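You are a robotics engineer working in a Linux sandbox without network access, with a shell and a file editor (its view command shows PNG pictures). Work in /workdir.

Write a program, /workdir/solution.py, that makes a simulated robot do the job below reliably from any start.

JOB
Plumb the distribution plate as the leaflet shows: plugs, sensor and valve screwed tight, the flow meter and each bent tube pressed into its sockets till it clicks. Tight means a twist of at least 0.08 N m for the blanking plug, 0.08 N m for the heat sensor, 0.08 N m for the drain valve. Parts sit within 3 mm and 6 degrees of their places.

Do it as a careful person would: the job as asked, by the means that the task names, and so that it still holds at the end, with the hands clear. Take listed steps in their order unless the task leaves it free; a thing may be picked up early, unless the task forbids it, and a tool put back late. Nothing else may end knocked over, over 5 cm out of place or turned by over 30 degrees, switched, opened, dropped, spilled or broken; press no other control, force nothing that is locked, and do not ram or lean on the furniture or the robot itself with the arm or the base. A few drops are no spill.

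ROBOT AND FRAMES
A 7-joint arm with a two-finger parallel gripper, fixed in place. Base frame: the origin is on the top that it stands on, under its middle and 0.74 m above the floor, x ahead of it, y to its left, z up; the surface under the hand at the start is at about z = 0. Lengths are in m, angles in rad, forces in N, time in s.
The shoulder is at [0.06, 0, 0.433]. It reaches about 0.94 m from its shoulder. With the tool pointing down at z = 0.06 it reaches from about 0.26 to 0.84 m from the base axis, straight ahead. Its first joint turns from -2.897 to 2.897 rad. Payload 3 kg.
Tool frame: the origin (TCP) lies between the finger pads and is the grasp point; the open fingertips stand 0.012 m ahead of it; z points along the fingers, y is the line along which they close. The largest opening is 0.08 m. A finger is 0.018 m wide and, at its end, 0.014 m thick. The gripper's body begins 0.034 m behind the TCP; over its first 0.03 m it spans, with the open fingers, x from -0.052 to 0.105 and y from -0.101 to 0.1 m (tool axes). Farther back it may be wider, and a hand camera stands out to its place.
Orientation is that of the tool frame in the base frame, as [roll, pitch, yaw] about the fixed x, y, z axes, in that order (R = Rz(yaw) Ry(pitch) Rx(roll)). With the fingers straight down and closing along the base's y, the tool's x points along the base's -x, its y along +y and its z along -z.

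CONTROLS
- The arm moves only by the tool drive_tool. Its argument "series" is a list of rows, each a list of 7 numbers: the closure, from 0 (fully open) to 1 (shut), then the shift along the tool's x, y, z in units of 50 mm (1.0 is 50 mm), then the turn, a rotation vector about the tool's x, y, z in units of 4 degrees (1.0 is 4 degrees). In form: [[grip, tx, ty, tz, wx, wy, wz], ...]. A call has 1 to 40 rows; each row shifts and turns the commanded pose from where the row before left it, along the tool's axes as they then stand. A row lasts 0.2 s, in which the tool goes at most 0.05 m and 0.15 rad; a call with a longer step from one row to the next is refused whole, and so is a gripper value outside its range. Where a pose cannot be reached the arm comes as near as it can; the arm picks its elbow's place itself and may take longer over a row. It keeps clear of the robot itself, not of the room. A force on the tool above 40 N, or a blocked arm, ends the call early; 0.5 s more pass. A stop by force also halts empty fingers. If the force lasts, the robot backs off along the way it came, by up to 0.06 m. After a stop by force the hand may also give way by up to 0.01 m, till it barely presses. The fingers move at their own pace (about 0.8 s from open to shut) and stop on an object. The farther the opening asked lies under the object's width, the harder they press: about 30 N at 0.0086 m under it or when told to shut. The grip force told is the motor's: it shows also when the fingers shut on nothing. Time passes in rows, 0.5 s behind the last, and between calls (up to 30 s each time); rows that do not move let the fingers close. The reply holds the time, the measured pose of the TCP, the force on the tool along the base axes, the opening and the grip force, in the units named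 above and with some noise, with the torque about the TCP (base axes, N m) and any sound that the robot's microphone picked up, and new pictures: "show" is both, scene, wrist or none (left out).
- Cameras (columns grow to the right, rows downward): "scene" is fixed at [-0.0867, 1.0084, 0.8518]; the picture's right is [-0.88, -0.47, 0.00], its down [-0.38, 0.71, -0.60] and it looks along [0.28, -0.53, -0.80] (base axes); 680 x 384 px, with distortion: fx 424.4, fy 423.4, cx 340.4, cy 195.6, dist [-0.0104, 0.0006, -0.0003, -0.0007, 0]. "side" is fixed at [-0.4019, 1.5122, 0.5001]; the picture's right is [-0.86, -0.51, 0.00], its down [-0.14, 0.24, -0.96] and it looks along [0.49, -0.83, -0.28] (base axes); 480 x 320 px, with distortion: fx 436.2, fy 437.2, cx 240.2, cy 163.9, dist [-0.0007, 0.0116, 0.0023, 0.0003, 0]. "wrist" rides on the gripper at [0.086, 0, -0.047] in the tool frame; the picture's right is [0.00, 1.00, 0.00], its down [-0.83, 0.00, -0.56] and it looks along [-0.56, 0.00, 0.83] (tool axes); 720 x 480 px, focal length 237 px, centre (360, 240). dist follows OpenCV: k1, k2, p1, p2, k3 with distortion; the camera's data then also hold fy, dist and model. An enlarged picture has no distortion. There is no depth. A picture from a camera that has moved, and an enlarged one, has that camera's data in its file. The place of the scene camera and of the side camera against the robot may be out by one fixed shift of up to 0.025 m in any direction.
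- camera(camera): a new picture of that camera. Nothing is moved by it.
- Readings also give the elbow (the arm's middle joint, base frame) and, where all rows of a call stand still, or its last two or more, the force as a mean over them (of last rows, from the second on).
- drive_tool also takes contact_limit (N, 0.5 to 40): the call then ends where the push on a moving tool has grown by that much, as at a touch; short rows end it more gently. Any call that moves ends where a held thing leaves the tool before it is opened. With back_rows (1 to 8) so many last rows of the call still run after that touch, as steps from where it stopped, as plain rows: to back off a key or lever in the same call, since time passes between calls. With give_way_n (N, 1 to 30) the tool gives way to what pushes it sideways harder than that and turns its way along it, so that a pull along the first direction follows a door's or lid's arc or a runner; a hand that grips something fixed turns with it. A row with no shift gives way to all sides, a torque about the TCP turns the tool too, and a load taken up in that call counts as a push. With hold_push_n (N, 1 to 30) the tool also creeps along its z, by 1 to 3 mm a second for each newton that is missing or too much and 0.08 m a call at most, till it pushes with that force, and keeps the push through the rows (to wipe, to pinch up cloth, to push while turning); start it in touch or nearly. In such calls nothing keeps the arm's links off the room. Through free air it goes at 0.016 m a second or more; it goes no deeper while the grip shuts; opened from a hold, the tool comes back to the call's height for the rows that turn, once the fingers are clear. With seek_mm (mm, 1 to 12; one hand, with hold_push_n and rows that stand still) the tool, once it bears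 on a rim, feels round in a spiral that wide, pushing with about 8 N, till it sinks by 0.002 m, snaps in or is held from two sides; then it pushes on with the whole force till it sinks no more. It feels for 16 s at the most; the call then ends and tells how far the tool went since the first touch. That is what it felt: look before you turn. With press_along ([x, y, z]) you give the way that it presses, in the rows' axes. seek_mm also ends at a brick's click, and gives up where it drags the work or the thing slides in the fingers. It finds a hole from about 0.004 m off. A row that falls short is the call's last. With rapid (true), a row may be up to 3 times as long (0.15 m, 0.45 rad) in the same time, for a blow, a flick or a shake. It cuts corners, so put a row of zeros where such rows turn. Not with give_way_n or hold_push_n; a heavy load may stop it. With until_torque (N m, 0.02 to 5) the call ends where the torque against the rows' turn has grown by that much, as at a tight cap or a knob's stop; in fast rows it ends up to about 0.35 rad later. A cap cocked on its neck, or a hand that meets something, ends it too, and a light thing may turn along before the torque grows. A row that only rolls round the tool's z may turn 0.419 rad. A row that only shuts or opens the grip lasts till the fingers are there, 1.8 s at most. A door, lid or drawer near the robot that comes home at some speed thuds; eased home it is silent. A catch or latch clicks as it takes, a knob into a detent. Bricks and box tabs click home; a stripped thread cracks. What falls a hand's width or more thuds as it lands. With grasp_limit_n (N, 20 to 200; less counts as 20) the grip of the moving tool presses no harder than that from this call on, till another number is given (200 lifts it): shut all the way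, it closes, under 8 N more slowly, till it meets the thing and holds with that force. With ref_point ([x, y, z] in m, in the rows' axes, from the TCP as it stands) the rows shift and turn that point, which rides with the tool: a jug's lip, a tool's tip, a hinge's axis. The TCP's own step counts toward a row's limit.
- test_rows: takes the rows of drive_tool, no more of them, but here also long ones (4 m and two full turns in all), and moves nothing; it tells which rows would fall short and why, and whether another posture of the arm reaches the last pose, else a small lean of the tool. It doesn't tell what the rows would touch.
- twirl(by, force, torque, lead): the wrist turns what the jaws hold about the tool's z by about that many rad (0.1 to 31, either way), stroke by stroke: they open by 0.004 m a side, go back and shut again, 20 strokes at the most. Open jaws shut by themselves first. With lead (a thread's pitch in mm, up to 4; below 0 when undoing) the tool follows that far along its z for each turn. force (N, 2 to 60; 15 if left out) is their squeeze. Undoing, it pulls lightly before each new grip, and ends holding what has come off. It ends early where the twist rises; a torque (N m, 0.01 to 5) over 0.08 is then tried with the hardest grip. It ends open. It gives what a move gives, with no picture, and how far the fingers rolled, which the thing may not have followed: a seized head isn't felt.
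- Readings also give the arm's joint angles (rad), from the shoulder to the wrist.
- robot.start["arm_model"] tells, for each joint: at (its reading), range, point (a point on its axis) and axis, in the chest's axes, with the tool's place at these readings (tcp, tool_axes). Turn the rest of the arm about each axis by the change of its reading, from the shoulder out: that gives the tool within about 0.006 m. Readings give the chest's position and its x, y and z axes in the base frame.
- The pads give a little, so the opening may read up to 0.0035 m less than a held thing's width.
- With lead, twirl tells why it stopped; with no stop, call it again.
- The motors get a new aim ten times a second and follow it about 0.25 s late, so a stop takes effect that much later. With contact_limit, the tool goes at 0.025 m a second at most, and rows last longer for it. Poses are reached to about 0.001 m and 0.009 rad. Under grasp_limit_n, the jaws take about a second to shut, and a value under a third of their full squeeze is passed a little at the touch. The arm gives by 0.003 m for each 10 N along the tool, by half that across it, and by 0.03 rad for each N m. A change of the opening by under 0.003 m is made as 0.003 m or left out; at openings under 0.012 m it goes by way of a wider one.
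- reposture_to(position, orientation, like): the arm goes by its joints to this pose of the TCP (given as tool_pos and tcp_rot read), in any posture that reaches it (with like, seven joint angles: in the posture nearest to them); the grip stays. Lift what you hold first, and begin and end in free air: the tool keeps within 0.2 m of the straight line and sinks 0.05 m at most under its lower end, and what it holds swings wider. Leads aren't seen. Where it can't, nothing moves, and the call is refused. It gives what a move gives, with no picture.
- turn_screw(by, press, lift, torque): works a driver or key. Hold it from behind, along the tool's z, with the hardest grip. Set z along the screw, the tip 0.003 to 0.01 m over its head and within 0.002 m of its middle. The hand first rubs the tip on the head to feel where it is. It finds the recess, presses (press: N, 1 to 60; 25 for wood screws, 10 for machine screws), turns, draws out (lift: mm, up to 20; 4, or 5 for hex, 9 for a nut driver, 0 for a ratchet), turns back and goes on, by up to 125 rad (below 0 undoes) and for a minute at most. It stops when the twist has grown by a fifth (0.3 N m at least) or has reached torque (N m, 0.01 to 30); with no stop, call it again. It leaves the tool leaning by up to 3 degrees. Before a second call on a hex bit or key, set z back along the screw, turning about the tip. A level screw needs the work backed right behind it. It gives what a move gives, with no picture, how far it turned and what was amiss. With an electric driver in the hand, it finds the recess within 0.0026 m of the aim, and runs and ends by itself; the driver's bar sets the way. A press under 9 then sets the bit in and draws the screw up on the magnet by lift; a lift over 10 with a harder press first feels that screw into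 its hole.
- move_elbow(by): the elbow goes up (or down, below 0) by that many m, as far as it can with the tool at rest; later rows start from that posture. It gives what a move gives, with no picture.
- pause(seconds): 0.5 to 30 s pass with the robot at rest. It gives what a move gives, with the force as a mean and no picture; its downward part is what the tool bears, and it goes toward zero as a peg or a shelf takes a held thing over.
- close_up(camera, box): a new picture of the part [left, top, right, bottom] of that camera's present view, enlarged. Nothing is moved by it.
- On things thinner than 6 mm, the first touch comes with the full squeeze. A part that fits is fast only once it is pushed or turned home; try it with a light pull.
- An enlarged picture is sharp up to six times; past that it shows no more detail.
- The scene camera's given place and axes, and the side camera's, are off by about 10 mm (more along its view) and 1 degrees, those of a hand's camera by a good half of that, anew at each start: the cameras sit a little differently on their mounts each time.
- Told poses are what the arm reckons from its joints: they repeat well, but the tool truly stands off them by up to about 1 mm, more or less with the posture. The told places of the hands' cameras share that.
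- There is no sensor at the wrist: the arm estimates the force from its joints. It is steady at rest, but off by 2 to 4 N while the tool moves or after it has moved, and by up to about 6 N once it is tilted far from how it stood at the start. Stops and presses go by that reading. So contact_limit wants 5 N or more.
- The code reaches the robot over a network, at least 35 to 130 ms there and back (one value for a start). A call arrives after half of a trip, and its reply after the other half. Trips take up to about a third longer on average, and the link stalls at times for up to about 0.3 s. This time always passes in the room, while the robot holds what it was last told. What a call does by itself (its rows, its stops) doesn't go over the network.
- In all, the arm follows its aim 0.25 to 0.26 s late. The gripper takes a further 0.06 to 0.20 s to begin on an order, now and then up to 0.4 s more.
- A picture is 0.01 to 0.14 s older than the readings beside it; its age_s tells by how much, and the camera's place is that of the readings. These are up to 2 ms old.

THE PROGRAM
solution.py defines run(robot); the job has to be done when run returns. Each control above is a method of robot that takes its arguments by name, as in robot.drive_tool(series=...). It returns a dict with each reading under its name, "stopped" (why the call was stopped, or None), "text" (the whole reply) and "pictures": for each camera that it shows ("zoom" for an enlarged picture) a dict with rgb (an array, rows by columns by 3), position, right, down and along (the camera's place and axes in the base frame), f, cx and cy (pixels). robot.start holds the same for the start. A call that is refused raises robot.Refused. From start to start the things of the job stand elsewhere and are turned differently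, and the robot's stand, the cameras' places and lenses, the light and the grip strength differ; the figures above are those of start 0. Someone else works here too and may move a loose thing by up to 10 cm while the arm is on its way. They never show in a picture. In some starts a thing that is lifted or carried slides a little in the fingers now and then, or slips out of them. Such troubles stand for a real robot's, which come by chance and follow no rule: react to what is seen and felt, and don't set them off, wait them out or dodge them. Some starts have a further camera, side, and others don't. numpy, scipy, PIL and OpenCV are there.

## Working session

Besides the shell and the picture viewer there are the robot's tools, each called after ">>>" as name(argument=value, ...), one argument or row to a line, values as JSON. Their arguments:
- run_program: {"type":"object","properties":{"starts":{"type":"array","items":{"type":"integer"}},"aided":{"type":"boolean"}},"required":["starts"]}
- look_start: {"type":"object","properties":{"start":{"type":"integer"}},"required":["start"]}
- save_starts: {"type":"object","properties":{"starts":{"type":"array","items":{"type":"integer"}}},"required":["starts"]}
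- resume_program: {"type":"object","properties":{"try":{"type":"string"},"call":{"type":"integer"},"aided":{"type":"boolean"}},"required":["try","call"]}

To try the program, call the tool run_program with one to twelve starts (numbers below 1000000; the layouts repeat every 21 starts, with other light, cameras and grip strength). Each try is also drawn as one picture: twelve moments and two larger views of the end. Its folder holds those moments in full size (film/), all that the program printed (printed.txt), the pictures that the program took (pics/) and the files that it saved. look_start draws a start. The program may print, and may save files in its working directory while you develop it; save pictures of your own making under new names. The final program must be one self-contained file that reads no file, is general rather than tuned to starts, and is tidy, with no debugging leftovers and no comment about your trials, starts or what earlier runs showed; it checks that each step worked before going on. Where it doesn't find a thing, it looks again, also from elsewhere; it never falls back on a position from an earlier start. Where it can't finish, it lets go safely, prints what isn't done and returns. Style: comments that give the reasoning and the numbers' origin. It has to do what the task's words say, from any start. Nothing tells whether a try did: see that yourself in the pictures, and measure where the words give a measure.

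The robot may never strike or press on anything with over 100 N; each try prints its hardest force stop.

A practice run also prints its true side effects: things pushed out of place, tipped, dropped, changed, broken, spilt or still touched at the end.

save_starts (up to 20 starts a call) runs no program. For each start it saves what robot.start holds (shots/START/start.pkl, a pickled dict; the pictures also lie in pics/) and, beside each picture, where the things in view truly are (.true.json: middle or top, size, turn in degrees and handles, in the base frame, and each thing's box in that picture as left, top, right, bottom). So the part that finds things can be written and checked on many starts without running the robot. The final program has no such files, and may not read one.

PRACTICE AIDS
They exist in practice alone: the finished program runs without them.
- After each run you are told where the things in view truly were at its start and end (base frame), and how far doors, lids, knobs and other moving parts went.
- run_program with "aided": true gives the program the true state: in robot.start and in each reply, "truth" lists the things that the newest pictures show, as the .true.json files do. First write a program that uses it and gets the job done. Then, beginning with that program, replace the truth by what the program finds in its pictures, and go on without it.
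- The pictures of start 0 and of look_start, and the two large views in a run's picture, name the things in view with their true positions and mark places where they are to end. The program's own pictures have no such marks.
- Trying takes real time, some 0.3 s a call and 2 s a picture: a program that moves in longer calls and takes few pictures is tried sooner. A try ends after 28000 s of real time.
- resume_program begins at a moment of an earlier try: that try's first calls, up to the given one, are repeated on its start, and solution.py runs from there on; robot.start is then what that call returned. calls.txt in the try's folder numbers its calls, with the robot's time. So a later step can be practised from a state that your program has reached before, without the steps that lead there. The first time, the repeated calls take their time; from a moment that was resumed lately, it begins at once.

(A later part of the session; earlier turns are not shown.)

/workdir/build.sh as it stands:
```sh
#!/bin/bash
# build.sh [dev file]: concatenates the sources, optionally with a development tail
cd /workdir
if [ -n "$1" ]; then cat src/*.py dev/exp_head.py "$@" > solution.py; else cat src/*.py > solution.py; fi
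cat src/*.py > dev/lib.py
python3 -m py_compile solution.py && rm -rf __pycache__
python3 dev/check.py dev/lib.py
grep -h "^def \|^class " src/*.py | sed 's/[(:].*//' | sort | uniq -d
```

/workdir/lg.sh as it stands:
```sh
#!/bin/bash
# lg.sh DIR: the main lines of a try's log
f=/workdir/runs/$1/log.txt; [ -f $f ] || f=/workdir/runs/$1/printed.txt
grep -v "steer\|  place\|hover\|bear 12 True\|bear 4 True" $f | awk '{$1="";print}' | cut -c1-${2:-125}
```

```bash
cd /workdir; ./lg.sh 033_start57 170; ./build.sh dev/log.py
```

```text
 0 search table
 41 stock ['green', 'red', 'orange', 'blue', 'gold', 'meter', 'white', 'silver', 'sensor', 'plug', 'plug', 'plug'] doubt ['valve']
 60 wrist out [ 0.29 -0.95 0.16 0.26 -0.17 0.99] True
 62 inspect valve 0.45 [ 277.83 -234.02 9.53] lean 90 err [-0.2 -0. -0.5] tilt 90.3/90
 70 inspect plug 0.70 [ 26.52 -250.22 7.85] lean 0 err [ 0.5 -0.2 -0.1] tilt 0.0/0
 70 plan plug 0.51 t0/0 hold [ 0. 0. 12.] True
 80 wrist out [ 0.25 -1.7 0.07 0. 0. 0.95] True
 86 took call 68 w 17.4 short [-0.12 0. 0.73]
 97 inhand 0.40 #0 [0.45 0.47] [ 3. 14.] shift [-2.7 0.1 0.4] rot [-0. -0.2 0. ] err [-0.5 0.5 0.6] tilt 0.2/1
 100 inhand 0.35 #0 [0.59 0.38] [ 3. 15.] shift [-3.1 0.1 -0.1] rot [-0. -0.5 0. ] err [-0.2 0.4 -0.1] tilt 0.4/1
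 112 bear 4 False [-5. 0.6 5.6] z 4.8
 282 turn 1 the twist at the wrist rose to the torque asked for rolled 3.0
 287 SEAT plug [0.3 0.5] err [ 0.4 0.2 -0.7] tilt 0.0/0 call 131
 297 inspect white 0.62 [ 488.18 -401.32 23.52] lean 0 err [ 0.2 -0.3 -2.6] tilt 0.0/0
 297 plan white 0.09 t0/0 hold [-0. 0. 40.] True
 311 took call 149 w 12.4 short [0.2 0. 0.33]
 318 inhand 0.50 #3 [0.82 0.48] [10. 12.] shift [ 0.3 0.1 -5.3] rot [-2. -5.8 -0.3] err [2.2 1.4 2.2] tilt 6.1/2
 321 inhand 0.69 #0 [0.85 0.74] [ 9. 12.] shift [-1.9 0. -7.9] rot [-2. -3.2 -0.2] err [-0.9 -0.7 -0.6] tilt 2.5/6
 346 bear 28 True [-9.1 0.9 22. ] z 1.7
 354 SEAT white [0.5 2.5] err [ 0.5 0.1 -2.2] tilt 0.0/0 call 191
 359 SEAT white [-0.3 -0.4] err [ 0.5 0.1 -2.2] tilt 0.0/0 call 196
24 lines over 120 
```

>>> run_program(
  starts=[52,46,44,53,54,49],
  aided=true,
)

```text
start 52: the program ran to its end; ended at 2008 s after 1069 calls; force stops 0; side effects: none; picture: runs/034_start52/film.png
truly, at the start (base frame, m): blanking plug middle [0.527, -0.102, 0.008], turned 154.0 degrees; blanking plug middle [0.235, -0.114, 0.008], turned 98.0 degrees; blanking plug middle [0.382, -0.04, 0.008], turned 25.0 degrees; heat sensor middle [0.13, -0.19, 0.02], turned 0.0 degrees; drain valve middle [0.09, -0.19, 0.024], turned 0.0 degrees; flow meter middle [0.177, -0.446, 0.014], turned 4.0 degrees; red bent tube middle [0.085, -0.403, 0.025], turned -39.0 degrees; white bent tube middle [0.402, -0.414, 0.026], turned -69.0 degrees; blue bent tube middle [0.66, -0.28, 0.029], turned 180.0 degrees; gold bent tube middle [0.579, -0.372, 0.037], turned 180.0 degrees; green bent tube middle [0.757, -0.281, 0.04], turned -108.0 degrees; orange bent tube middle [0.398, -0.127, 0.029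], turned 47.0 degrees; silver bent tube middle [0.804, -0.281, 0.052], turned -56.0 degrees
truly, at the end (base frame, m): blanking plug middle [0.33, -0.345, 0.037], turned -161.0 degrees; blanking plug middle [0.58, -0.195, 0.037], turned 21.0 degrees; blanking plug middle [0.43, -0.195, 0.037], turned 140.0 degrees; heat sensor middle [0.48, -0.195, 0.043], turned 4.0 degrees; drain valve middle [0.33, -0.195, 0.048], turned -157.0 degrees; flow meter middle [0.405, -0.345, 0.049], turned 0.0 degrees; red bent tube middle [0.555, -0.345, 0.053], turned -180.0 degrees; white bent tube middle [0.505, -0.27, 0.054], turned 0.0 degrees; blue bent tube middle [0.38, -0.245, 0.053], turned 180.0 degrees; gold bent tube middle [0.379, -0.271, 0.065], turned -180.0 degrees; green bent tube middle [0.504, -0.271, 0.065], turned -180.0 degrees; orange bent tube middle [0.554, -0.246, 0.075], turned 180.0 degrees; silver bent tube middle [0.406, -0.296, 0.076], turned 0.0 degrees; leaflet middle [0.462, -0.573, 0.133], turned 180.0 degrees
All parts are fitted.

start 46: the program ran to its end; ended at 2040 s after 1164 calls; force stops 0; side effects: none; picture: runs/034_start46/film.png
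truly, at the start (base frame, m): blanking plug middle [0.406, 0.299, 0.008], turned 88.0 degrees; blanking plug middle [0.085, 0.408, 0.008], turned 18.0 degrees; blanking plug middle [0.443, 0.149, 0.008], turned -84.0 degrees; heat sensor middle [0.458, 0.113, 0.014], turned 0.0 degrees; drain valve middle [0.19, -0.01, 0.024], turned 90.0 degrees; flow meter middle [0.427, 0.374, 0.021], turned 153.0 degrees; red bent tube middle [0.126, 0.297, 0.025], turned -72.0 degrees; white bent tube middle [0.403, 0.23, 0.026], turned -174.0 degrees; blue bent tube middle [0.259, 0.517, 0.028], turned -88.0 degrees; gold bent tube middle [0.272, 0.609, 0.041], turned -27.0 degrees; green bent tube middle [0.28, 0.657, 0.04], turned -18.0 degrees; orange bent tube middle [0.316, 0.024, 0.051], turned -90.0 degrees; silver bent tube middle [0.281, 0.704, 0.052], turned 34.0 degrees
truly, at the end (base frame, m): blanking plug middle [0.195, 0.33, 0.037], turned 87.0 degrees; blanking plug middle [0.195, 0.48, 0.037], turned 19.0 degrees; blanking plug middle [0.345, 0.23, 0.037], turned -146.0 degrees; heat sensor middle [0.195, 0.38, 0.043], turned 88.0 degrees; drain valve middle [0.195, 0.23, 0.048], turned -77.0 degrees; flow meter middle [0.345, 0.305, 0.049], turned -90.0 degrees; red bent tube middle [0.345, 0.455, 0.053], turned 90.0 degrees; white bent tube middle [0.27, 0.405, 0.054], turned -90.0 degrees; blue bent tube middle [0.245, 0.28, 0.053], turned 90.0 degrees; gold bent tube middle [0.269, 0.281, 0.065], turned 90.0 degrees; green bent tube middle [0.269, 0.406, 0.065], turned 90.0 degrees; orange bent tube middle [0.246, 0.454, 0.075], turned -90.0 degrees; silver bent tube middle [0.294, 0.304, 0.076], turned -90.0 degrees; leaflet middle [0.581, 0.366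, 0.133], turned -90.0 degrees
All parts are fitted.

start 44: the program ran to its end; ended at 1414 s after 468 calls; force stops 0; side effects: none; picture: runs/034_start44/film.png
truly, at the start (base frame, m): blanking plug middle [0.284, 0.101, 0.008], turned 139.0 degrees; blanking plug middle [0.356, 0.04, 0.008], turned -29.0 degrees; blanking plug middle [0.26, -0.219, 0.008], turned 70.0 degrees; heat sensor middle [0.226, -0.042, 0.02], turned 45.0 degrees; drain valve middle [0.198, -0.071, 0.024], turned 45.0 degrees; flow meter middle [0.463, -0.176, 0.014], turned -162.0 degrees; red bent tube middle [0.366, 0.258, 0.025], turned 88.0 degrees; white bent tube middle [0.52, -0.054, 0.026], turned 177.0 degrees; blue bent tube middle [0.665, 0.269, 0.029], turned -135.0 degrees; gold bent tube middle [0.55, 0.275, 0.037], turned 144.0 degrees; green bent tube middle [0.647, 0.086, 0.036], turned -143.0 degrees; orange bent tube middle [0.311, -0.136, 0.051], turned -135.0 degrees; silver bent tube middle [0.767, 0.369, 0.052], turned -11.0 degrees; leaflet middle [0.725, -0.088, 0.133], turned -134.0 degrees
truly, at the end (base frame, m): blanking plug middle [0.285, 0.081, 0.01], turned -178.0 degrees; blanking plug middle [0.356, 0.04, 0.008], turned -29.0 degrees; blanking plug middle [0.548, 0.272, 0.037], turned 27.0 degrees; heat sensor middle [0.226, -0.042, 0.02], turned 45.0 degrees; drain valve middle [0.198, -0.071, 0.024], turned 45.0 degrees; flow meter middle [0.463, -0.176, 0.014], turned -162.0 degrees; red bent tube middle [0.366, 0.258, 0.025], turned 88.0 degrees; white bent tube middle [0.52, -0.054, 0.026], turned 177.0 degrees; blue bent tube middle [0.665, 0.269, 0.029], turned -135.0 degrees; gold bent tube middle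 [0.387, -0.335, 0.037], turned 34.0 degrees; green bent tube middle [0.647, 0.086, 0.036], turned -143.0 degrees; orange bent tube middle [0.311, -0.136, 0.051], turned -135.0 degrees; silver bent tube middle [0.767, 0.369, 0.052], turned -11.0 degrees; leaflet middle [0.725, -0.088, 0.133], turned -134.0 degrees
Not done: blanking plug, blanking plug, drain valve, heat sensor, flow meter, blue tube, white tube, red tube, green tube, gold tube, silver tube, orange tube.

start 53: the program ran to its end; ended at 1971 s after 1025 calls; force stops 0; side effects: none; picture: runs/034_start53/film.png
truly, at the start (base frame, m): blanking plug middle [0.268, 0.008, 0.008], turned -85.0 degrees; blanking plug middle [0.32, 0.017, 0.008], turned -66.0 degrees; blanking plug middle [0.447, -0.106, 0.008], turned 106.0 degrees; heat sensor middle [0.152, -0.221, 0.014], turned 3.0 degrees; drain valve middle [0.378, -0.053, 0.023], turned -54.0 degrees; flow meter middle [0.48, -0.052, 0.021], turned -22.0 degrees; red bent tube middle [0.246, 0.165, 0.025], turned -153.0 degrees; white bent tube middle [0.324, 0.241, 0.026], turned 103.0 degrees; blue bent tube middle [0.595, 0.072, 0.025], turned 145.0 degrees; gold bent tube middle [0.623, 0.308, 0.041], turned -72.0 degrees; green bent tube middle [0.663, 0.336, 0.04], turned -63.0 degrees; orange bent tube middle [0.277, -0.256, 0.024], turned 100.0 degrees; silver bent tube middle [0.697, 0.369, 0.052], turned -11.0 degrees; leaflet middle [0.658, -0.088, 0.133], turned -134.0 degrees
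truly, at the end (base frame, m): blanking plug middle [0.371, 0.166, 0.037], turned 49.0 degrees; blanking plug middle [0.477, 0.272, 0.037], turned -95.0 degrees; blanking plug middle [0.407, -0.011, 0.037], turned 77.0 degrees; heat sensor middle [0.407, 0.201, 0.043], turned 26.0 degrees; drain valve middle [0.301, 0.095, 0.048], turned -91.0 degrees; flow meter middle [0.46, 0.042, 0.049], turned 45.0 degrees; red bent tube middle [0.566, 0.148, 0.053], turned 45.0 degrees; white bent tube middle [0.477, 0.166, 0.054], turned -135.0 degrees; blue bent tube middle [0.371, 0.095, 0.053], turned 45.0 degrees; gold bent tube middle [0.389, 0.076, 0.065], turned -135.0 degrees; green bent tube middle [0.477, 0.168, 0.065], turned 45.0 degrees; orange bent tube middle [0.495, 0.218, 0.075], turned -135.0 degrees; silver bent tube middle [0.426, 0.078, 0.076], turned 45.0 degrees; leaflet middle [0.658, -0.088, 0.133], turned -134.0 degrees
All parts are fitted.

start 54: the program ran to its end; ended at 2083 s after 1164 calls; force stops 0; side effects: none; picture: runs/034_start54/film.png
truly, at the start (base frame, m): blanking plug middle [0.358, 0.224, 0.008], turned 163.0 degrees; blanking plug middle [0.405, -0.229, 0.008], turned 13.0 degrees; blanking plug middle [0.487, -0.086, 0.008], turned 15.0 degrees; heat sensor middle [0.484, -0.26, 0.014], turned -147.0 degrees; drain valve middle [0.264, -0.248, 0.019], turned -169.0 degrees; flow meter middle [0.421, -0.088, 0.022], turned 135.0 degrees; red bent tube middle [0.62, 0.058, 0.025], turned 44.0 degrees; white bent tube middle [0.25, 0.158, 0.026], turned 32.0 degrees; blue bent tube middle [0.535, -0.087, 0.025], turned -46.0 degrees; gold bent tube middle [0.505, 0.297, 0.04], turned -67.0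 degrees; green bent tube middle [0.698, 0.301, 0.04], turned -63.0 degrees; orange bent tube middle [0.276, -0.171, 0.051], turned -135.0 degrees; silver bent tube middle [0.732, 0.334, 0.052], turned -11.0 degrees
truly, at the end (base frame, m): blanking plug middle [0.407, 0.131, 0.037], turned 31.0 degrees; blanking plug middle [0.442, -0.046, 0.037], turned 64.0 degrees; blanking plug middle [0.513, 0.237, 0.037], turned 135.0 degrees; heat sensor middle [0.442, 0.166, 0.043], turned -64.0 degrees; drain valve middle [0.336, 0.06, 0.048], turned 145.0 degrees; flow meter middle [0.495, 0.007, 0.049], turned 45.0 degrees; red bent tube middle [0.601, 0.113, 0.053], turned 45.0 degrees; white bent tube middle [0.513, 0.131, 0.054], turned 45.0 degrees; blue bent tube middle [0.407, 0.06, 0.053], turned -135.0 degrees; gold bent tube middle [0.424, 0.044, 0.065], turned 45.0 degrees; green bent tube middle [0.513, 0.132, 0.065], turned 45.0 degrees; orange bent tube middle [0.53, 0.182, 0.075], turned -135.0 degrees; silver bent tube middle [0.461, 0.042, 0.076], turned 45.0 degrees; leaflet middle [0.714, -0.086, 0.133], turned -136.0 degrees
All parts are fitted.

start 49: the program ran to its end; ended at 1130 s after 643 calls; force stops 0; side effects: none; picture: runs/034_start49/film.png
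truly, at the start (base frame, m): blanking plug middle [0.427, -0.143, 0.008], turned 66.0 degrees; blanking plug middle [0.574, -0.019, 0.008], turned 115.0 degrees; blanking plug middle [0.193, -0.336, 0.008], turned -112.0 degrees; heat sensor middle [0.309, 0.116, 0.014], turned -29.0 degrees; drain valve middle [0.206, -0.112, 0.019], turned 11.0 degrees; flow meter middle [0.202, 0.215, 0.021], turned -111.0 degrees; red bent tube middle [0.357, 0.204, 0.025], turned -69.0 degrees; white bent tube middle [0.366, -0.245, 0.026], turned -151.0 degrees; blue bent tube middle [0.594, 0.198, 0.029], turned -135.0 degrees; gold bent tube middle [0.623, 0.237, 0.041], turned -72.0 degrees; green bent tube middle [0.663, 0.266, 0.04], turned -63.0 degrees; orange bent tube middle [0.24, -0.207, 0.051], turned -135.0 degrees; silver bent tube middle [0.697, 0.298, 0.052], turned -11.0 degrees; leaflet middle [0.647, -0.148, 0.133], turned -135.0 degrees
truly, at the end (base frame, m): blanking plug middle [0.477, 0.201, 0.037], turned 3.0 degrees; blanking plug middle [0.371, 0.095, 0.037], turned -139.0 degrees; blanking plug middle [0.176, -0.405, 0.008], turned -24.0 degrees; heat sensor middle [0.309, 0.116, 0.014], turned -29.0 degrees; drain valve middle [0.206, -0.112, 0.019], turned 11.0 degrees; flow meter middle [0.202, 0.215, 0.021], turned -111.0 degrees; red bent tube middle [0.357, 0.204, 0.025], turned -69.0 degrees; white bent tube middle [0.366, -0.245, 0.026], turned -151.0 degrees; blue bent tube middle [0.594, 0.198, 0.029], turned -135.0 degrees; gold bent tube middle [0.623, 0.237, 0.041], turned -72.0 degrees; green bent tube middle [0.663, 0.266, 0.04], turned -63.0 degrees; orange bent tube middle [0.24, -0.207, 0.051], turned -135.0 degrees;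 silver bent tube middle [0.697, 0.298, 0.052], turned -11.0 degrees; leaflet middle [0.647, -0.148, 0.133], turned -135.0 degrees
Not done: blanking plug, drain valve, heat sensor, flow meter, blue tube, white tube, red tube, green tube, gold tube, silver tube, orange tube.
```

```bash
cd /workdir; ls; cat lg.sh; ls tries 2>/dev/null | tail -20; wc -l src/*.py
```

```text
base_dev.py
build.sh
cache
dev
lg.sh
mont.py
pics
res.sh
runs
shots
solution.py
src
start0
tab.py
#!/bin/bash
# lg.sh DIR: the main lines of a try's log
f=/workdir/runs/$1/log.txt; [ -f $f ] || f=/workdir/runs/$1/printed.txt
grep -v "steer\|  place\|hover\|bear 12 True\|bear 4 True" $f | awk '{$1="";print}' | cut -c1-${2:-125} 
   104 src/10_base.py
    20 src/15_plan.py
   145 src/20_arm.py
   277 src/30_view.py
   157 src/35_shape.py
    68 src/38_track.py
   145 src/40_parts.py
    92 src/45_world.py
   237 src/50_find.py
   159 src/55_motion.py
   129 src/60_sight.py
   109 src/65_stock.py
   349 src/70_grasp.py
   417 src/80_work.py
  2408 total
```

```bash
cd /workdir; cat src/10_base.py src/15_plan.py src/20_arm.py
```

```text
from collections import namedtuple
from functools import cached_property

import cv2
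import numpy as np
from scipy.linalg import block_diag
from scipy.ndimage import maximum_filter
from scipy.optimize import least_squares
from scipy.spatial import ConvexHull
from scipy.spatial.transform import Rotation

# ------------------------------------------------------------------------------------------------
# Frames. A pose is a 4 x 4 matrix; lengths are in m, angles in rad.
# ------------------------------------------------------------------------------------------------

X, Y, Z = np.eye(3)
DEG = np.pi / 180


def frame(R=np.eye(3), p=(0, 0, 0)):
    T = np.eye(4)
    T[:3, :3], T[:3, 3] = R, p
    return T


def inv(T):
    return frame(T[:3, :3].T, -T[:3, :3].T @ T[:3, 3])


def put(T, points):
    return np.asarray(points) @ T[:3, :3].T + T[:3, 3]


def carry(poses, points):
    """The points under each of many poses."""
    return np.asarray(points) @ poses[:, :3, :3].transpose(0, 2, 1) + poses[:, None, :3, 3]


def rot(vector):
    return cv2.Rodrigues(np.asarray(vector, float))[0]


def rotvec(R):
    return Rotation.from_matrix(R).as_rotvec()


def nudge(step):
    """The pose made of a shift and a rotation vector."""
    return frame(rot(step[3:6]), step[:3])


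def shifted(T, by):
    return frame(T[:3, :3], T[:3, 3] + by)


def unit(v):
    return v / np.maximum(np.linalg.norm(v, axis=-1, keepdims=True), 1e-12)


def length(v):
    return np.sqrt(np.einsum('...i,...i', v, v))


def wrap(angle):
    return (angle + np.pi) % (2 * np.pi) - np.pi


def swing(a, b):
    """The smallest rotation that takes direction a to direction b."""
    axis = np.cross(a, b)
    return rot(unit(axis) * np.arctan2(length(axis), a @ b))


def lean(T, axis=2):
    """How far one of the pose's axes is from pointing straight up."""
    return np.arccos(np.clip(T[2, axis], -1, 1))


def apart(A, B):
    """Distance and angle between two poses."""
    return length(A[:3, 3] - B[:3, 3]), length(rotvec(A[:3, :3].T @ B[:3, :3]))


def hand_down(heading):
    """Fingers straight down, with the hand's camera looking toward the heading."""
    return rot(Z * heading) @ np.diag([-1.0, 1.0, -1.0])


def batches(rows, size):
    return [rows[i:i + size] for i in range(0, len(rows), size)]


def spread_out(points, order, gap, most):
    """The first of the points in the given order that are at least gap apart."""
    chosen = []
    while len(order) and len(chosen) < most:
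        chosen.append(order[0])
        order = order[length(points[order] - points[order[0]]) > gap]
    return np.array(chosen, int)


class Trouble(Exception):
    """A step did not go as planned; the caller looks again and tries anew."""


# ------------------------------------------------------------------------------------------------
# The plate. Its frame lies on the table under its middle: x runs along the columns and y along the
# rows of the leaflet's view from above. Sizes were triangulated from pictures of the hand's camera.
# ------------------------------------------------------------------------------------------------

PITCH = 0.05
PLATE_TOP, PORT_TOP, SOCKET_TOP = 0.026, 0.033, 0.041
SOCKET_RADIUS, PORT_RADIUS = 0.011, 0.0103
CHANNEL_HALF_WIDTH = 0.0085
PORTS = [(0, 0), (2, 0), (3, 0), (5, 0), (5, 3)]
NODES = [(c, r) for c in range(6) for r in range(4) if (c, r) not in [(1, 2), (2, 1), (4, 1)]]
CHANNELS = [((0, 3), (0, 2)), ((1, 3), (2, 3)), ((3, 3), (2, 2)), ((4, 3), (5, 3)), ((5, 3), (5, 2)),
            ((3, 2), (4, 2)), ((0, 1), (0, 0)), ((1, 1), (3, 1)), ((1, 0), (3, 0)), ((4, 0), (5, 0)),
            ((5, 0), (5, 1))]


def node(column_row, z=0.0):
    return np.array([(column_row[0] - 2.5) * PITCH, (column_row[1] - 1.5) * PITCH, z])


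# ------------------------------------------------------------------------------------------------
# The arm
# ------------------------------------------------------------------------------------------------

SHOULDER = np.array([0.06, 0.0])
OPEN = 0.08                         # the gripper's largest opening
SPIN_LOW, SPIN_HIGH = -2.07, 3.64   # heading of the hand against the arm's own, from the last joint's range
AT_EASE = 0.15                      # a joint's room to its stop that is enough for any small move
# Postures for a hand straight ahead: the usual one, and one with the wrist turned to the far side of the hand,
# which lets the hand come nearer to the body.
USUAL, WRIST_OUT = np.array([[0, 0.3, 0, 2.3, 0, 0.7, 0], [0.3, 0.4, 0, 2.7, 2.3, 0, -2]])


def polar(T):
    """A hand pose as radius, bearing and height about the shoulder, tilt vector and spin."""
    x, y = T[:2, 3] - SHOULDER
    bearing = np.arctan2(y, x)
    R = rot(-Z * bearing) @ T[:3, :3]
    tilt = swing(-Z, R[:, 2])
    back = -(tilt.T @ R)[:, 0]
    middle = (SPIN_LOW + SPIN_HIGH) / 2
    spin = middle + wrap(np.arctan2(back[1], back[0]) - middle)
    return np.array([np.hypot(x, y), bearing, T[2, 3], *rotvec(tilt)[:2], spin])


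def from_polar(c):
    R = rot(Z * c[1]) @ rot([c[3], c[4], 0]) @ hand_down(c[5])
    return frame(R, [*(SHOULDER + c[0] * np.array([np.cos(c[1]), np.sin(c[1])])), c[2]])


class Kinematics:
    """The arm's joints after robot.start['arm_model'], for many poses at once."""

    def __init__(self, start):
        model, chest = start['arm_model'], np.array(start['chest position'])
        self.at, self.axes = np.array(model['at']), unit(np.array(model['axis']))
        self.points = np.array(model['point']) + chest
        self.low, self.high = np.array(model['range']).T
        self.tool = frame(np.array(model['tool_axes']).T, np.array(model['tcp']) + chest)

    def forward(self, q):
        """Tool poses, Jacobians, and the middles of balls that fill the arm from the elbow to the flange."""
        R, p = np.tile(np.eye(3), (len(q), 1, 1)), np.zeros((len(q), 3))
        axes, points = [], []
        for i in range(7):
            axes.append(R @ self.axes[i])
            points.append(R @ self.points[i] + p)
            R = R @ Rotation.from_rotvec(np.outer(q[:, i] - self.at[i], self.axes[i])).as_matrix()
            p = points[-1] - R @ self.points[i]
        T = np.tile(np.eye(4), (len(q), 1, 1))
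        T[:, :3, :3], T[:, :3, 3] = R @ self.tool[:3, :3], R @ self.tool[:3, 3] + p
        J = np.stack([np.c_[np.cross(a, T[:, :3, 3] - b), a] for a, b in zip(axes, points)], 2)
        elbow, wrist, flange = points[3], points[4], points[6]
        return T, J, np.stack([elbow, wrist - 0.2 * axes[4], wrist - 0.12 * axes[4] + 0.045 * axes[5], wrist,
                               wrist + 0.065 * axes[5], flange - 0.05 * axes[6], flange - 0.14 * axes[6]], 1)

    def seeds(self, poses, ahead):
        """Rough postures for the poses, made from one for a hand straight ahead."""
        c = np.array([polar(T) for T in poses])
        q = ahead + np.outer(c[:, 1], np.eye(7)[0])
        middle = (self.low[6] + self.high[6]) / 2
        q[:, 6] = middle + wrap(q[:, 6] - c[:, 5] - middle)
        return q

    def solve(self, poses, like):
        """Postures for the poses, near the given ones, and their room to the joints' stops (-1 where there is none)."""
        poses, q = np.asarray(poses), np.zeros((len(poses), 7)) + like
        # Joints 3 and 5 are dear, so that the elbow leaves the arm's plane only where it has to.
        ease = np.array([1, 1, 0.15, 1, 0.5, 1, 1])
        left, busy = np.zeros(len(q)), np.arange(len(q))
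        for k in range(30):
            now = q[busy]
            T, J, _ = self.forward(now)
            turn = Rotation.from_matrix(poses[busy, :3, :3] @ T[:, :3, :3].transpose(0, 2, 1)).as_rotvec()
            error = np.c_[poses[busy, :3, 3] - T[:, :3, 3], turn][..., None]
            # The arm's spare freedom takes the joints away from their stops.
            wish = (k < 24) * ((np.clip(now, self.low + AT_EASE, self.high - AT_EASE) - now) * ease)[..., None]
            WJt = (J * ease).transpose(0, 2, 1)
            step = (wish + WJt @ np.linalg.solve(J @ WJt + 1e-4 * np.eye(6), error - J @ wish))[..., 0]
            most = abs(step).max(1, keepdims=True)
            q[busy] = np.clip(now + step * 0.4 / np.maximum(most, 0.4), self.low, self.high)
            left[busy] = length(error[..., 0])
            busy = busy[most[:, 0] > 0.0005]
            if not len(busy):
                break
        room = np.minimum(q - self.low, self.high - q)
        # With joint 5 below 0 the forearm's strut meets the upper arm up to 0.2 rad before the elbow's stop.
        room[:, 3] += 0.2 * np.minimum(np.sin(q[:, 4]), 0)
        return q, np.where(left < 0.002, room.min(1), -1)


class Arm:
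    """Turns poses into the robot's rows. Each move starts from the measured pose, so errors do not add up."""

    def __init__(self, robot):
        self.robot = robot
        self.joints = Kinematics(robot.start)
        self.opening, self.sounds = OPEN, []
        self.note(robot.start)

    def note(self, reply):
        self.reply = reply
        self.pose = frame(Rotation.from_euler('xyz', reply['tcp_rot']).as_matrix(), reply['tool_pos'])
        self.force, self.width = np.array(reply['ft_force']), reply['grip_width']
        self.posture = np.array(reply['joint angles'])
        self.sounds += [line for line in reply['text'].splitlines() if line.startswith('heard')]
        return reply

    def rows(self, poses, step=0.045, turn=0.14):
        rows, A = [], self.pose
        for B in poses:
            shift, spin = B[:3, 3] - A[:3, 3], rotvec(A[:3, :3].T @ B[:3, :3])
            n = int(np.ceil(max(length(shift) / step, length(spin) / turn)))
            for k in range(n):
                R = A[:3, :3] @ rot(spin * k / n)
                rows.append([1 - self.opening / OPEN, *(R.T @ shift / n / 0.05), *(spin / n / (4 * DEG))])
            A = B
        return np.array(rows).tolist()

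    def follow(self, poses, step=0.045, rest=1, **options):
        """Goes straight from pose to pose. Tells whether the whole way was gone."""
        rows = self.rows(poses, step) + [[1 - self.opening / OPEN] + [0.0] * 6] * rest
        return not any(self.note(self.robot.drive_tool(series=some, **options))['stopped'] for some in batches(rows, 40))

    def reaches(self, poses):
        try:
            rows = self.rows(poses, 0.12, 0.5)
            return not rows or 'fall short' not in self.robot.test_rows(series=rows)['text']
        except self.robot.Refused:
            return False

    def reposture(self, T, posture):
        """Goes to T by the joints. Tells whether it got there."""
        angles = Rotation.from_matrix(T[:3, :3]).as_euler('xyz')
        try:
            self.note(self.robot.reposture_to(position=T[:3, 3].tolist(), orientation=angles.tolist(),
                                              like=posture.tolist()))
        except self.robot.Refused:
            return False
        return not self.reply['stopped']

    def grip(self, opening):
        self.opening = float(np.clip(opening, 0, OPEN))
        self.follow([])
```

```bash
cd /workdir; cat src/55_motion.py src/60_sight.py src/65_stock.py
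```

```text
# ------------------------------------------------------------------------------------------------
# Moving through free air
# ------------------------------------------------------------------------------------------------

NO_LOAD = np.zeros((0, 3))
FINGER_SKIN = Shape(fingers(0.01)).skin(0.005)
PALM_SKIN = np.concatenate([skin[(skin[:, 2] > -0.065) == front] for front in (True, False)
                            for skin in [Shape(PALM).skin(0.01 if front else 0.02)]])


def finger_skin(opening):
    """Points on the fingers at an opening, or at each of many."""
    return FINGER_SKIN + np.multiply.outer(np.asarray(opening) / 2 - 0.005, np.sign(FINGER_SKIN[:, 1:2]) * Y)


def least_gap(things, hands, points, most=0.03):
    """For each hand pose, how near the points that ride on the hand come to anything."""
    hands = np.asarray(hands)
    return clearance(things, points @ hands[:, :3, :3].transpose(0, 2, 1) + hands[:, None, :3, 3], most).min(1)


def links_room(arm, things, postures):
    """The room round forearm and wrist, whose balls are 0.06 m in radius. To go with the joints', 0.01 m counts as 0.05."""
    return 5 * (clearance(things, arm.joints.forward(postures)[2], 0.14).min(1) - 0.07)


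def reach(arm, things, hands, like):
    """Postures for the hands, near the given ones, and their room, which is below 0 where the arm cannot be."""
    postures, room = arm.joints.solve(hands, like)
    return postures, np.minimum(room, links_room(arm, things, postures))


def toward_ease(hands):
    """The level direction from each hand toward where the arm is at ease, 0.55 m from the shoulder."""
    out = (hands[..., :3, 3] - [*SHOULDER, 0]) * [1, 1, 0]
    return unit(out) * np.sign(0.55 - length(out))[..., None]


def postures_for(arm, things, stations):
    """Postures for the hands in stations[0] from which they get to their further stations, and the least room."""
    def attempt(ahead, hands):
        first, room = reach(arm, things, hands[0], arm.joints.seeds(hands[0], ahead))
        return first, np.min([room] + [reach(arm, things, later, first)[1] for later in hands[1:]], 0)

    stations = np.asarray(stations)
    postures, room = attempt(USUAL, stations)
    tight = np.flatnonzero(room < 0.1)
    if len(tight):
        # A wrist that is turned out soon meets its stops as the hand rises, so it needs a way out, too.
        exits = stations[0, tight].copy()
        exits[:, :3, 3] += 0.03 * toward_ease(exits) + 0.05 * Z
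        others, more = attempt(WRIST_OUT, [*stations[:, tight], exits])
        better = more > room[tight]
        postures[tight[better]], room[tight[better]] = others[better], np.minimum(more[better], 0.1)
    return postures, room


def extend(arm, things, points, ladder, height):
    """Adds rungs to a ladder of poses and postures, up to the height if the arm gets there.

    It leads straight up as long as there is room, and else toward where the arm is at ease.
    """
    aside = toward_ease(ladder[0][0])
    while ladder[-1][0][2, 3] < height - 0.001 and len(ladder) < 30:
        T, posture = ladder[-1]
        rungs = np.array([shifted(T, 0.02 * way) for way in (Z, Z + aside, aside)])
        postures, room = reach(arm, things, rungs, posture)
        gap, *gaps = least_gap(things, [T, *rungs, *(rungs + T) / 2], points)
        gaps = np.reshape(gaps, (2, 3)).min(0)
        good = (gaps > min(0.002, gap - 0.001)) & (room > min(0.03, links_room(arm, things, posture[None])[0]))
        if not good.any():
            return
        merit = np.minimum(room, AT_EASE) + np.sqrt(np.maximum(gaps, 0)) - [0, 0.01, 0.12]
        best = np.argmax(np.where(good, merit, -np.inf))
        ladder.append((rungs[best], postures[best]))


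def hop(arm, T, posture):
    """Goes by the joints, in moves so short that they keep to the straight way. Tells whether it got there."""
    postures = np.linspace(arm.posture, posture, int(abs(posture - arm.posture)[:6].max() / 1.2) + 2)[1:]
    return all(arm.reposture(*stop) for stop in zip([*arm.joints.forward(postures)[0][:-1], T], postures))


def step_along(arm, rungs):
    """Follows the rungs of a ladder, by the joints if rows would fall short. Tells whether it got to the end."""
    poses = [T for T, _ in rungs]
    if not arm.reaches(poses):
        return all(hop(arm, *rung) for rung in rungs)
    if poses:
        go(arm, poses)
    return True


def cross_over(arm, goal, posture, things, load, margin):
    """Takes the hand up, over and down to the goal, by the lowest way that is clear. Tells whether there is one.

    A carried part stays low, so that it would not fall far; the empty hand stays above the tallest
    part, since parts may have been moved since they were seen.
    """
    def clear(start, end):
        swept = np.linspace(start, end, int(abs(end - start).sum() / 0.06) + 2)
        return (least_gap(things, arm.joints.forward(swept)[0], points).min() >= margin and
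                links_room(arm, things, swept).min() >= 0)

    points = np.r_[PALM_SKIN, finger_skin(arm.width), load]
    if least_gap(things, [goal], points)[0] < -0.002:
        return False
    lowest = max(-(points @ T[2, :3]).min() for T in (arm.pose, goal)) + (0.05 if len(load) else 0.12)
    up, down = [(arm.pose, arm.posture)], [(goal, posture)]
    for height in np.arange(max(lowest, min(arm.pose[2, 3], goal[2, 3])), 0.5, 0.02):
        for ladder in up, down:
            extend(arm, things, points, ladder, height)
        if clear(up[-1][1], down[-1][1]):
            if not step_along(arm, up[1:]):
                break
            if clear(arm.posture, down[-1][1]) and hop(arm, *down[-1]):
                return step_along(arm, down[:-1][::-1])
            up = [(arm.pose, arm.posture)]
    return False


def travel(arm, goal, things, load=NO_LOAD, then=()):
    """Takes the hand, with the points of its load, to the goal, in a posture that suits the poses that come then.

    If need be it goes by way of an easy posture in the arm's middle, and then with a narrower margin.
    """
    (posture,), _ = postures_for(arm, things, [[T] for T in (goal, *then)])
    hubs = np.array([from_polar([0.42, polar(T)[1], z, 0, 0, (SPIN_LOW + SPIN_HIGH) / 2])
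                     for z in (0.24, 0.38) for T in (arm.pose, goal)])
    for margin in 0.025, 0.01:
        if cross_over(arm, goal, posture, things, load, margin):
            return
        for hub in zip(hubs, postures_for(arm, things, [hubs])[0]):
            if all(cross_over(arm, *end, things, load, margin) for end in (hub, (goal, posture))):
                return
    raise Trouble('there is no clear way to a pose')


def go(arm, poses, step=0.045, rest=1):
    """A move that nothing is expected to stop."""
    if not arm.follow(poses, step, rest):
        raise Trouble(f"the arm was stopped: {arm.reply['stopped']}")


def feel(arm, pose, limit=10):
    """Goes slowly to the pose, and stops at a touch. Tells whether it got there.

    The force reading jumps by some N when the arm sets off, so only a second stop at the same place counts.
    """
    last = np.inf
    for _ in range(5):
        if arm.follow([pose], 0.003, contact_limit=limit):
            return True
        left = apart(arm.pose, pose)[0]
        if left > last - 0.001:
            break
        last = left
    return False

# ------------------------------------------------------------------------------------------------
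# Looking round
# ------------------------------------------------------------------------------------------------

# The survey: a spot in the plate's frame, the hand's spin, and the camera's distance. Each part of
# the table round the plate shows from three or more sides; the near views look into the gaps
# between the plate and the racks.
SURVEY = [(0, 0, 0, 0.34), (0, 0.02, -1.3, 0.34), (-0.16, 0.03, -1.3, 0.22), (-0.22, 0.05, -1.3, 0.34),
          (-0.25, -0.03, 0, 0.34), (-0.2, -0.08, 1.5, 0.34), (-0.16, -0.04, 1.8, 0.22), (0.02, 0.02, 1.5, 0.34),
          (0, -0.05, 2.9, 0.34), (0.12, -0.13, 2.6, 0.34), (0.25, -0.03, 3.1, 0.34), (0.4, 0.02, 2.7, 0.34),
          (0.33, 0.1, 1.3, 0.34), (0.16, 0.14, 0, 0.34), (0.17, 0.03, -0.6, 0.22), (0.36, 0.12, -1.3, 0.34)]
REGION = (-0.42, 0.54), (-0.36, 0.32)       # where parts may lie, in the plate's frame
# Till the table has been seen: anything up to 0.11 m high, and a leaflet of any width close behind the plate.
UNSEEN = Model([box([-1, -1, 0], [1, 1, 0.11]), box([-1, 0, -0.16], [1, 0.302, 0], shifted(LEAFLET_FACE, Y * 0.17))])


def viewpoint(target, away, spin, slant, ahead):
    """The hand's pose that shows the target under a slant from the vertical, and at an angle ahead of the fingers."""
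    x, y = target[:2] - SHOULDER
    facing = rot(Z * (np.arctan2(y, x) + spin))
    R = facing @ rot(-Y * (slant - ahead)) @ hand_down(0)
    return frame(R, target - facing @ [np.sin(slant), 0, -np.cos(slant)] * away - R @ CAMERA[:3, 3])


class Cell:
    """The robot with what it knows of its table."""

    def __init__(self, robot):
        self.robot, self.arm = robot, Arm(robot)
        self.seat, self.plate = Seat(), None
        self.scene, self.scene_known = None, False      # the fixed camera's view, and whether its pose is calibrated
        self.fixtures, self.loose, self.fitted = [], [], []
        self.waiting = []           # parts that cannot be moved out of the way just now
        self.failed = []            # poses of the hand that did not work, so that a new try differs
        self.lost = []              # parts that have to be sought anew, with the poses that they had last
        self.load, self.searches = None, 0
        self.caution, self.play = 1, PLAY       # the share of its usual gaps that the hand keeps, and its fingers' play

    def things(self, *but):
        return [thing for thing in self.fixtures + self.fitted + self.loose if thing not in but]

    def snap(self, points, margin=8):
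        """An enlarged picture from the hand's camera that holds the points."""
        blank = {'rgb': np.zeros((*PICTURE[::-1], 0)), 'f': FOCAL, 'cx': CENTRE[0], 'cy': CENTRE[1]}
        return self.snap_box(View(blank, self.seat.place(self.arm.pose)).box_round(points, margin))

    def snap_box(self, corners):
        picture = self.robot.close_up(camera='wrist', box=corners)['pictures']['zoom']
        return View(picture, self.seat.place(self.arm.pose), self.arm.pose, self.arm.width)

    def snap_from_afar(self, points, margin=8):
        """An enlarged picture from the fixed camera that holds the points."""
        picture = self.robot.close_up(camera='scene', box=self.scene.box_round(points, margin))['pictures']['zoom']
        return View(picture, self.scene.pose, self.arm.pose, self.arm.width)

    def vantages(self, target, away):
        """Clear poses within reach that show the target, with their spins and slants.

        Close to the robot's foot only far and slanting views are to be had, so these fill up a short list.
        """
        rows = np.array([(spin, slant * DEG, ahead * DEG) for spin in np.arange(SPIN_LOW + 0.25, SPIN_HIGH - 0.2, 0.3)
                         for slant, ahead in ((8, 12), (20, 20), (32, 32), (40, 22), (50, 22), (45, 10))])
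        points, found = np.r_[PALM_SKIN, finger_skin(self.arm.width)], []
        for more in 1, 1.3, 1.6:
            hands = np.array([viewpoint(target, away * more, *row) for row in rows])
            room = reach(self.arm, self.things(), hands, self.arm.joints.seeds(hands, USUAL))[1]
            good = (room > 0.1) & (least_gap(self.things(), hands, points) > 0.015)
            found.append((hands[good], rows[good, 0], rows[good, 1]))
            if good.sum() >= 12:
                break
        return [np.concatenate(column) for column in zip(*found)]

    def tour(self, stops):
        """Pictures of the table from the stops, which are given as in SURVEY."""
        views = []
        for x, y, spin, away in stops:
            hands, spins, slants = self.vantages(put(self.plate, [x, y, 0]), away)
            if len(hands):
                travel(self.arm, hands[np.argmin(abs(spins - spin) + 1.5 * abs(slants - 20 * DEG))], self.things())
                views.append(self.snap_box([120, 0, 600, 320]))     # the part of the picture above the fingers
        return views

    def find_plate(self):
        """The plate's rough place from the fixed camera, bettered with the hand's."""
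        picture = self.robot.camera(camera='scene')['pictures']['scene']
        pose = frame(np.c_[picture['right'], picture['down'], picture['along']], picture['position'])
        self.scene = View(picture, pose)
        _, self.plate = search_plate(self.scene)
        self.fixtures = [STAND, Thing(WALL, self.plate), Thing(UNSEEN, self.plate)]
        for view in self.tour([(0, -0.02, 0, 0.4)]):
            score, self.plate = match_plate(view, self.plate, 0.1, np.arange(-6, 7) * DEG, 0.003)
            if score > 0.35:
                return
        raise Trouble('the plate was not found')

    def survey(self):
        """Calibrates both cameras on the plate, and finds the racks and the leaflet. Gives the views."""
        self.find_plate()
        self.fixtures = [STAND, Thing(WALL, self.plate), Thing(UNSEEN, self.plate)]
        views, from_afar = [], []
        for stops in batches(SURVEY, 4):    # at one of these times the arm is out of the fixed camera's way
            views += self.tour(stops)
            from_afar.append(self.snap_from_afar(put(self.plate, PLATE.outline[:, :3]), 20))
        self.seat, self.plate = calibrate(views, self.plate)
        if (pose := calibrate_fixed(from_afar, self.plate)) is not None:
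            self.scene.pose, self.scene_known = pose, True
        self.fixtures = [STAND, Thing(WALL, self.plate), Thing(PLATE, self.plate), find_leaflet(views, self.plate),
                         *[find_board(model, views, self.plate) for model in BOARDS]]
        return views

    def look_round(self, part, count=3):
        """Close pictures of a part and what is near it, from sides that differ and are not hidden."""
        kind, target = part.model, put(part.pose, part.model.middle)
        hands, spins, _ = self.vantages(target, 0.2 + kind.size / 2)
        if not len(hands):
            raise Trouble(f'the {kind.name} cannot be looked at')
        eyes = carry(hands, CAMERA[None, :3, 3])[:, 0]
        points, others = put(part.pose, kind.skin[::len(kind.skin) // 30]), self.things(part)
        merit = np.array([1 - hides(others, points, eye).mean() for eye in eyes]) - 0.03 * abs(spins - polar(self.arm.pose)[5])
        sights, chosen = unit(target - eyes), []
        for _ in range(count):
            parted = np.min([np.minimum(length(sights - sights[i]), 0.7) for i in chosen] or [0], 0)
            chosen.append(np.argmax(merit + 1.5 * parted))
        views = []
        for i in sorted(chosen, key=lambda i: spins[i], reverse=bool(spins[chosen].mean() < polar(self.arm.pose)[5])):
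            travel(self.arm, hands[i], self.things())
            views.append(self.snap(target + np.r_[np.eye(3)[:2], -np.eye(3)[:2]] * (kind.size + 0.06)))
        return views

# ------------------------------------------------------------------------------------------------
# Keeping track of the loose parts
# ------------------------------------------------------------------------------------------------

SURE, LIKELY = 0.5, 0.36        # true parts score 0.55 to 0.8, less if half hidden; look-alikes stay under 0.5
# What stands out most is sought first, so that it cannot pass for a plainer part.
SEARCH_ORDER = sorted(KINDS, key=lambda kind: (kind.screwed, list(COLOURS).index(kind.colour)))


def missing(cell, kind):
    return sum(sort is kind for sort, _ in STEPS) - sum(part.model is kind for part in cell.fitted + cell.loose)


def least_score(cell):
    """The score that counts as a close sighting; it sinks while the whole table is searched in vain."""
    return max(LIKELY - 0.04 * cell.searches, 0.24)


def straightened(kind, pose):
    """The pose set upright if it leans by no more than a fit errs, which is most for a short part."""
    on_the_table = abs(pose[2, 3]) < 0.002
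    if lean(pose) > (2 if not kind.screwed else 10 if on_the_table else 5) * DEG:
        return pose
    pose = frame(p=put(pose, kind.middle)) @ frame(swing(pose[:3, 2], Z) @ pose[:3, :3]) @ frame(p=-kind.middle)
    return shifted(pose, -Z * pose[2, 3] * on_the_table)


def square_round(cell, point, half):
    return [(middle - half, middle + half) for middle in put(inv(cell.plate), point)[:2]]


def inspect(cell, part):
    """Looks closely at where the part should be, and sets its pose anew. Gives its score and the pictures."""
    kind, known = part.model, cell.things(part)
    views = [view.reduced(2) for view in cell.look_round(part)]
    region = square_round(cell, put(part.pose, kind.middle), kind.size + 0.03)
    bars = find_bars(views, cell.plate, region, [kind.radius])[kind.radius]
    found = find_kind(kind, 1, bars, views, known, np.arange(-2, 3) * 15 * DEG)
    score, pose = best_first(found + [judge(kind, part.pose, views, known, reach) for reach in (0.0012, 0.003)])[0]
    if score > least_score(cell):
        part.pose = straightened(kind, pose)
    return score, views


def take_stock(cell, views, region=REGION):
    """Adds the missing parts that show clearly to the loose ones. Gives the doubtful sightings, best first."""
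    kinds = [kind for kind in SEARCH_ORDER if missing(cell, kind)]
    bars, doubtful = find_bars(views, cell.plate, region, sorted({kind.radius for kind in kinds})), []
    for kind in kinds:
        count = missing(cell, kind)
        for score, pose in find_kind(kind, count, bars[kind.radius], views, cell.things())[:count + 2]:
            if score > SURE and missing(cell, kind):
                cell.loose.append(Thing(kind, pose))
            elif score > CHANCE:
                doubtful.append((score, Thing(kind, pose)))
    return [part for _, part in best_first(doubtful)]


def settle_doubts(cell, doubtful):
    """Takes a close look at doubtful sightings of parts that are still missing."""
    weak = []
    for part in doubtful:
        if missing(cell, part.model) and distance(cell.loose, put(part.pose, part.model.marks)).min() > 0:
            score, _ = inspect(cell, part)
            if score > SURE:
                cell.loose.append(part)
            elif score > least_score(cell):
                weak.append((score, part))
    for _, part in best_first(weak):
        if missing(cell, part.model) and distance(cell.loose, put(part.pose, part.model.marks)).min() > 0:
            cell.loose.append(part)


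def search_table(cell):
    """Looks for missing parts all over the table, each time from other sides."""
    cell.searches += 1
    turn = 0.5 * np.sin(2.0 * cell.searches)
    views = cell.tour([(x, y, spin + turn, 0.85 * away) for x, y, spin, away in SURVEY])
    settle_doubts(cell, take_stock(cell, views))


def search_round(cell, part):
    """Looks for a lost part round the place where it was last; it may have been moved by 0.1 m."""
    near = put(part.pose, part.model.middle)
    x, y, _ = put(inv(cell.plate), near)
    views = cell.tour([(x, y, spin, 0.32) for spin in (-1.5, -0.3, 0.9, 2.1, 3.2)])
    settle_doubts(cell, take_stock(cell, views, square_round(cell, near, 0.13 + part.model.size)))


def find_missing(cell):
    """Seeks all parts that are not accounted for, since the hand cannot keep clear of what it does not know."""
    while cell.lost:
        search_round(cell, cell.lost.pop())
    while cell.searches < 3 and any(missing(cell, kind) for kind in KINDS):
        search_table(cell)


def locate(cell, part):
    """Makes sure of a part's pose just before it is handled."""
    score, part.views = inspect(cell, part)
    if score <= least_score(cell):
        lose(cell, part)
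        raise Trouble(f'the {part.model.name} is not where it was')


def lose(cell, part):
    cell.loose.remove(part)
    cell.lost.append(part)
```

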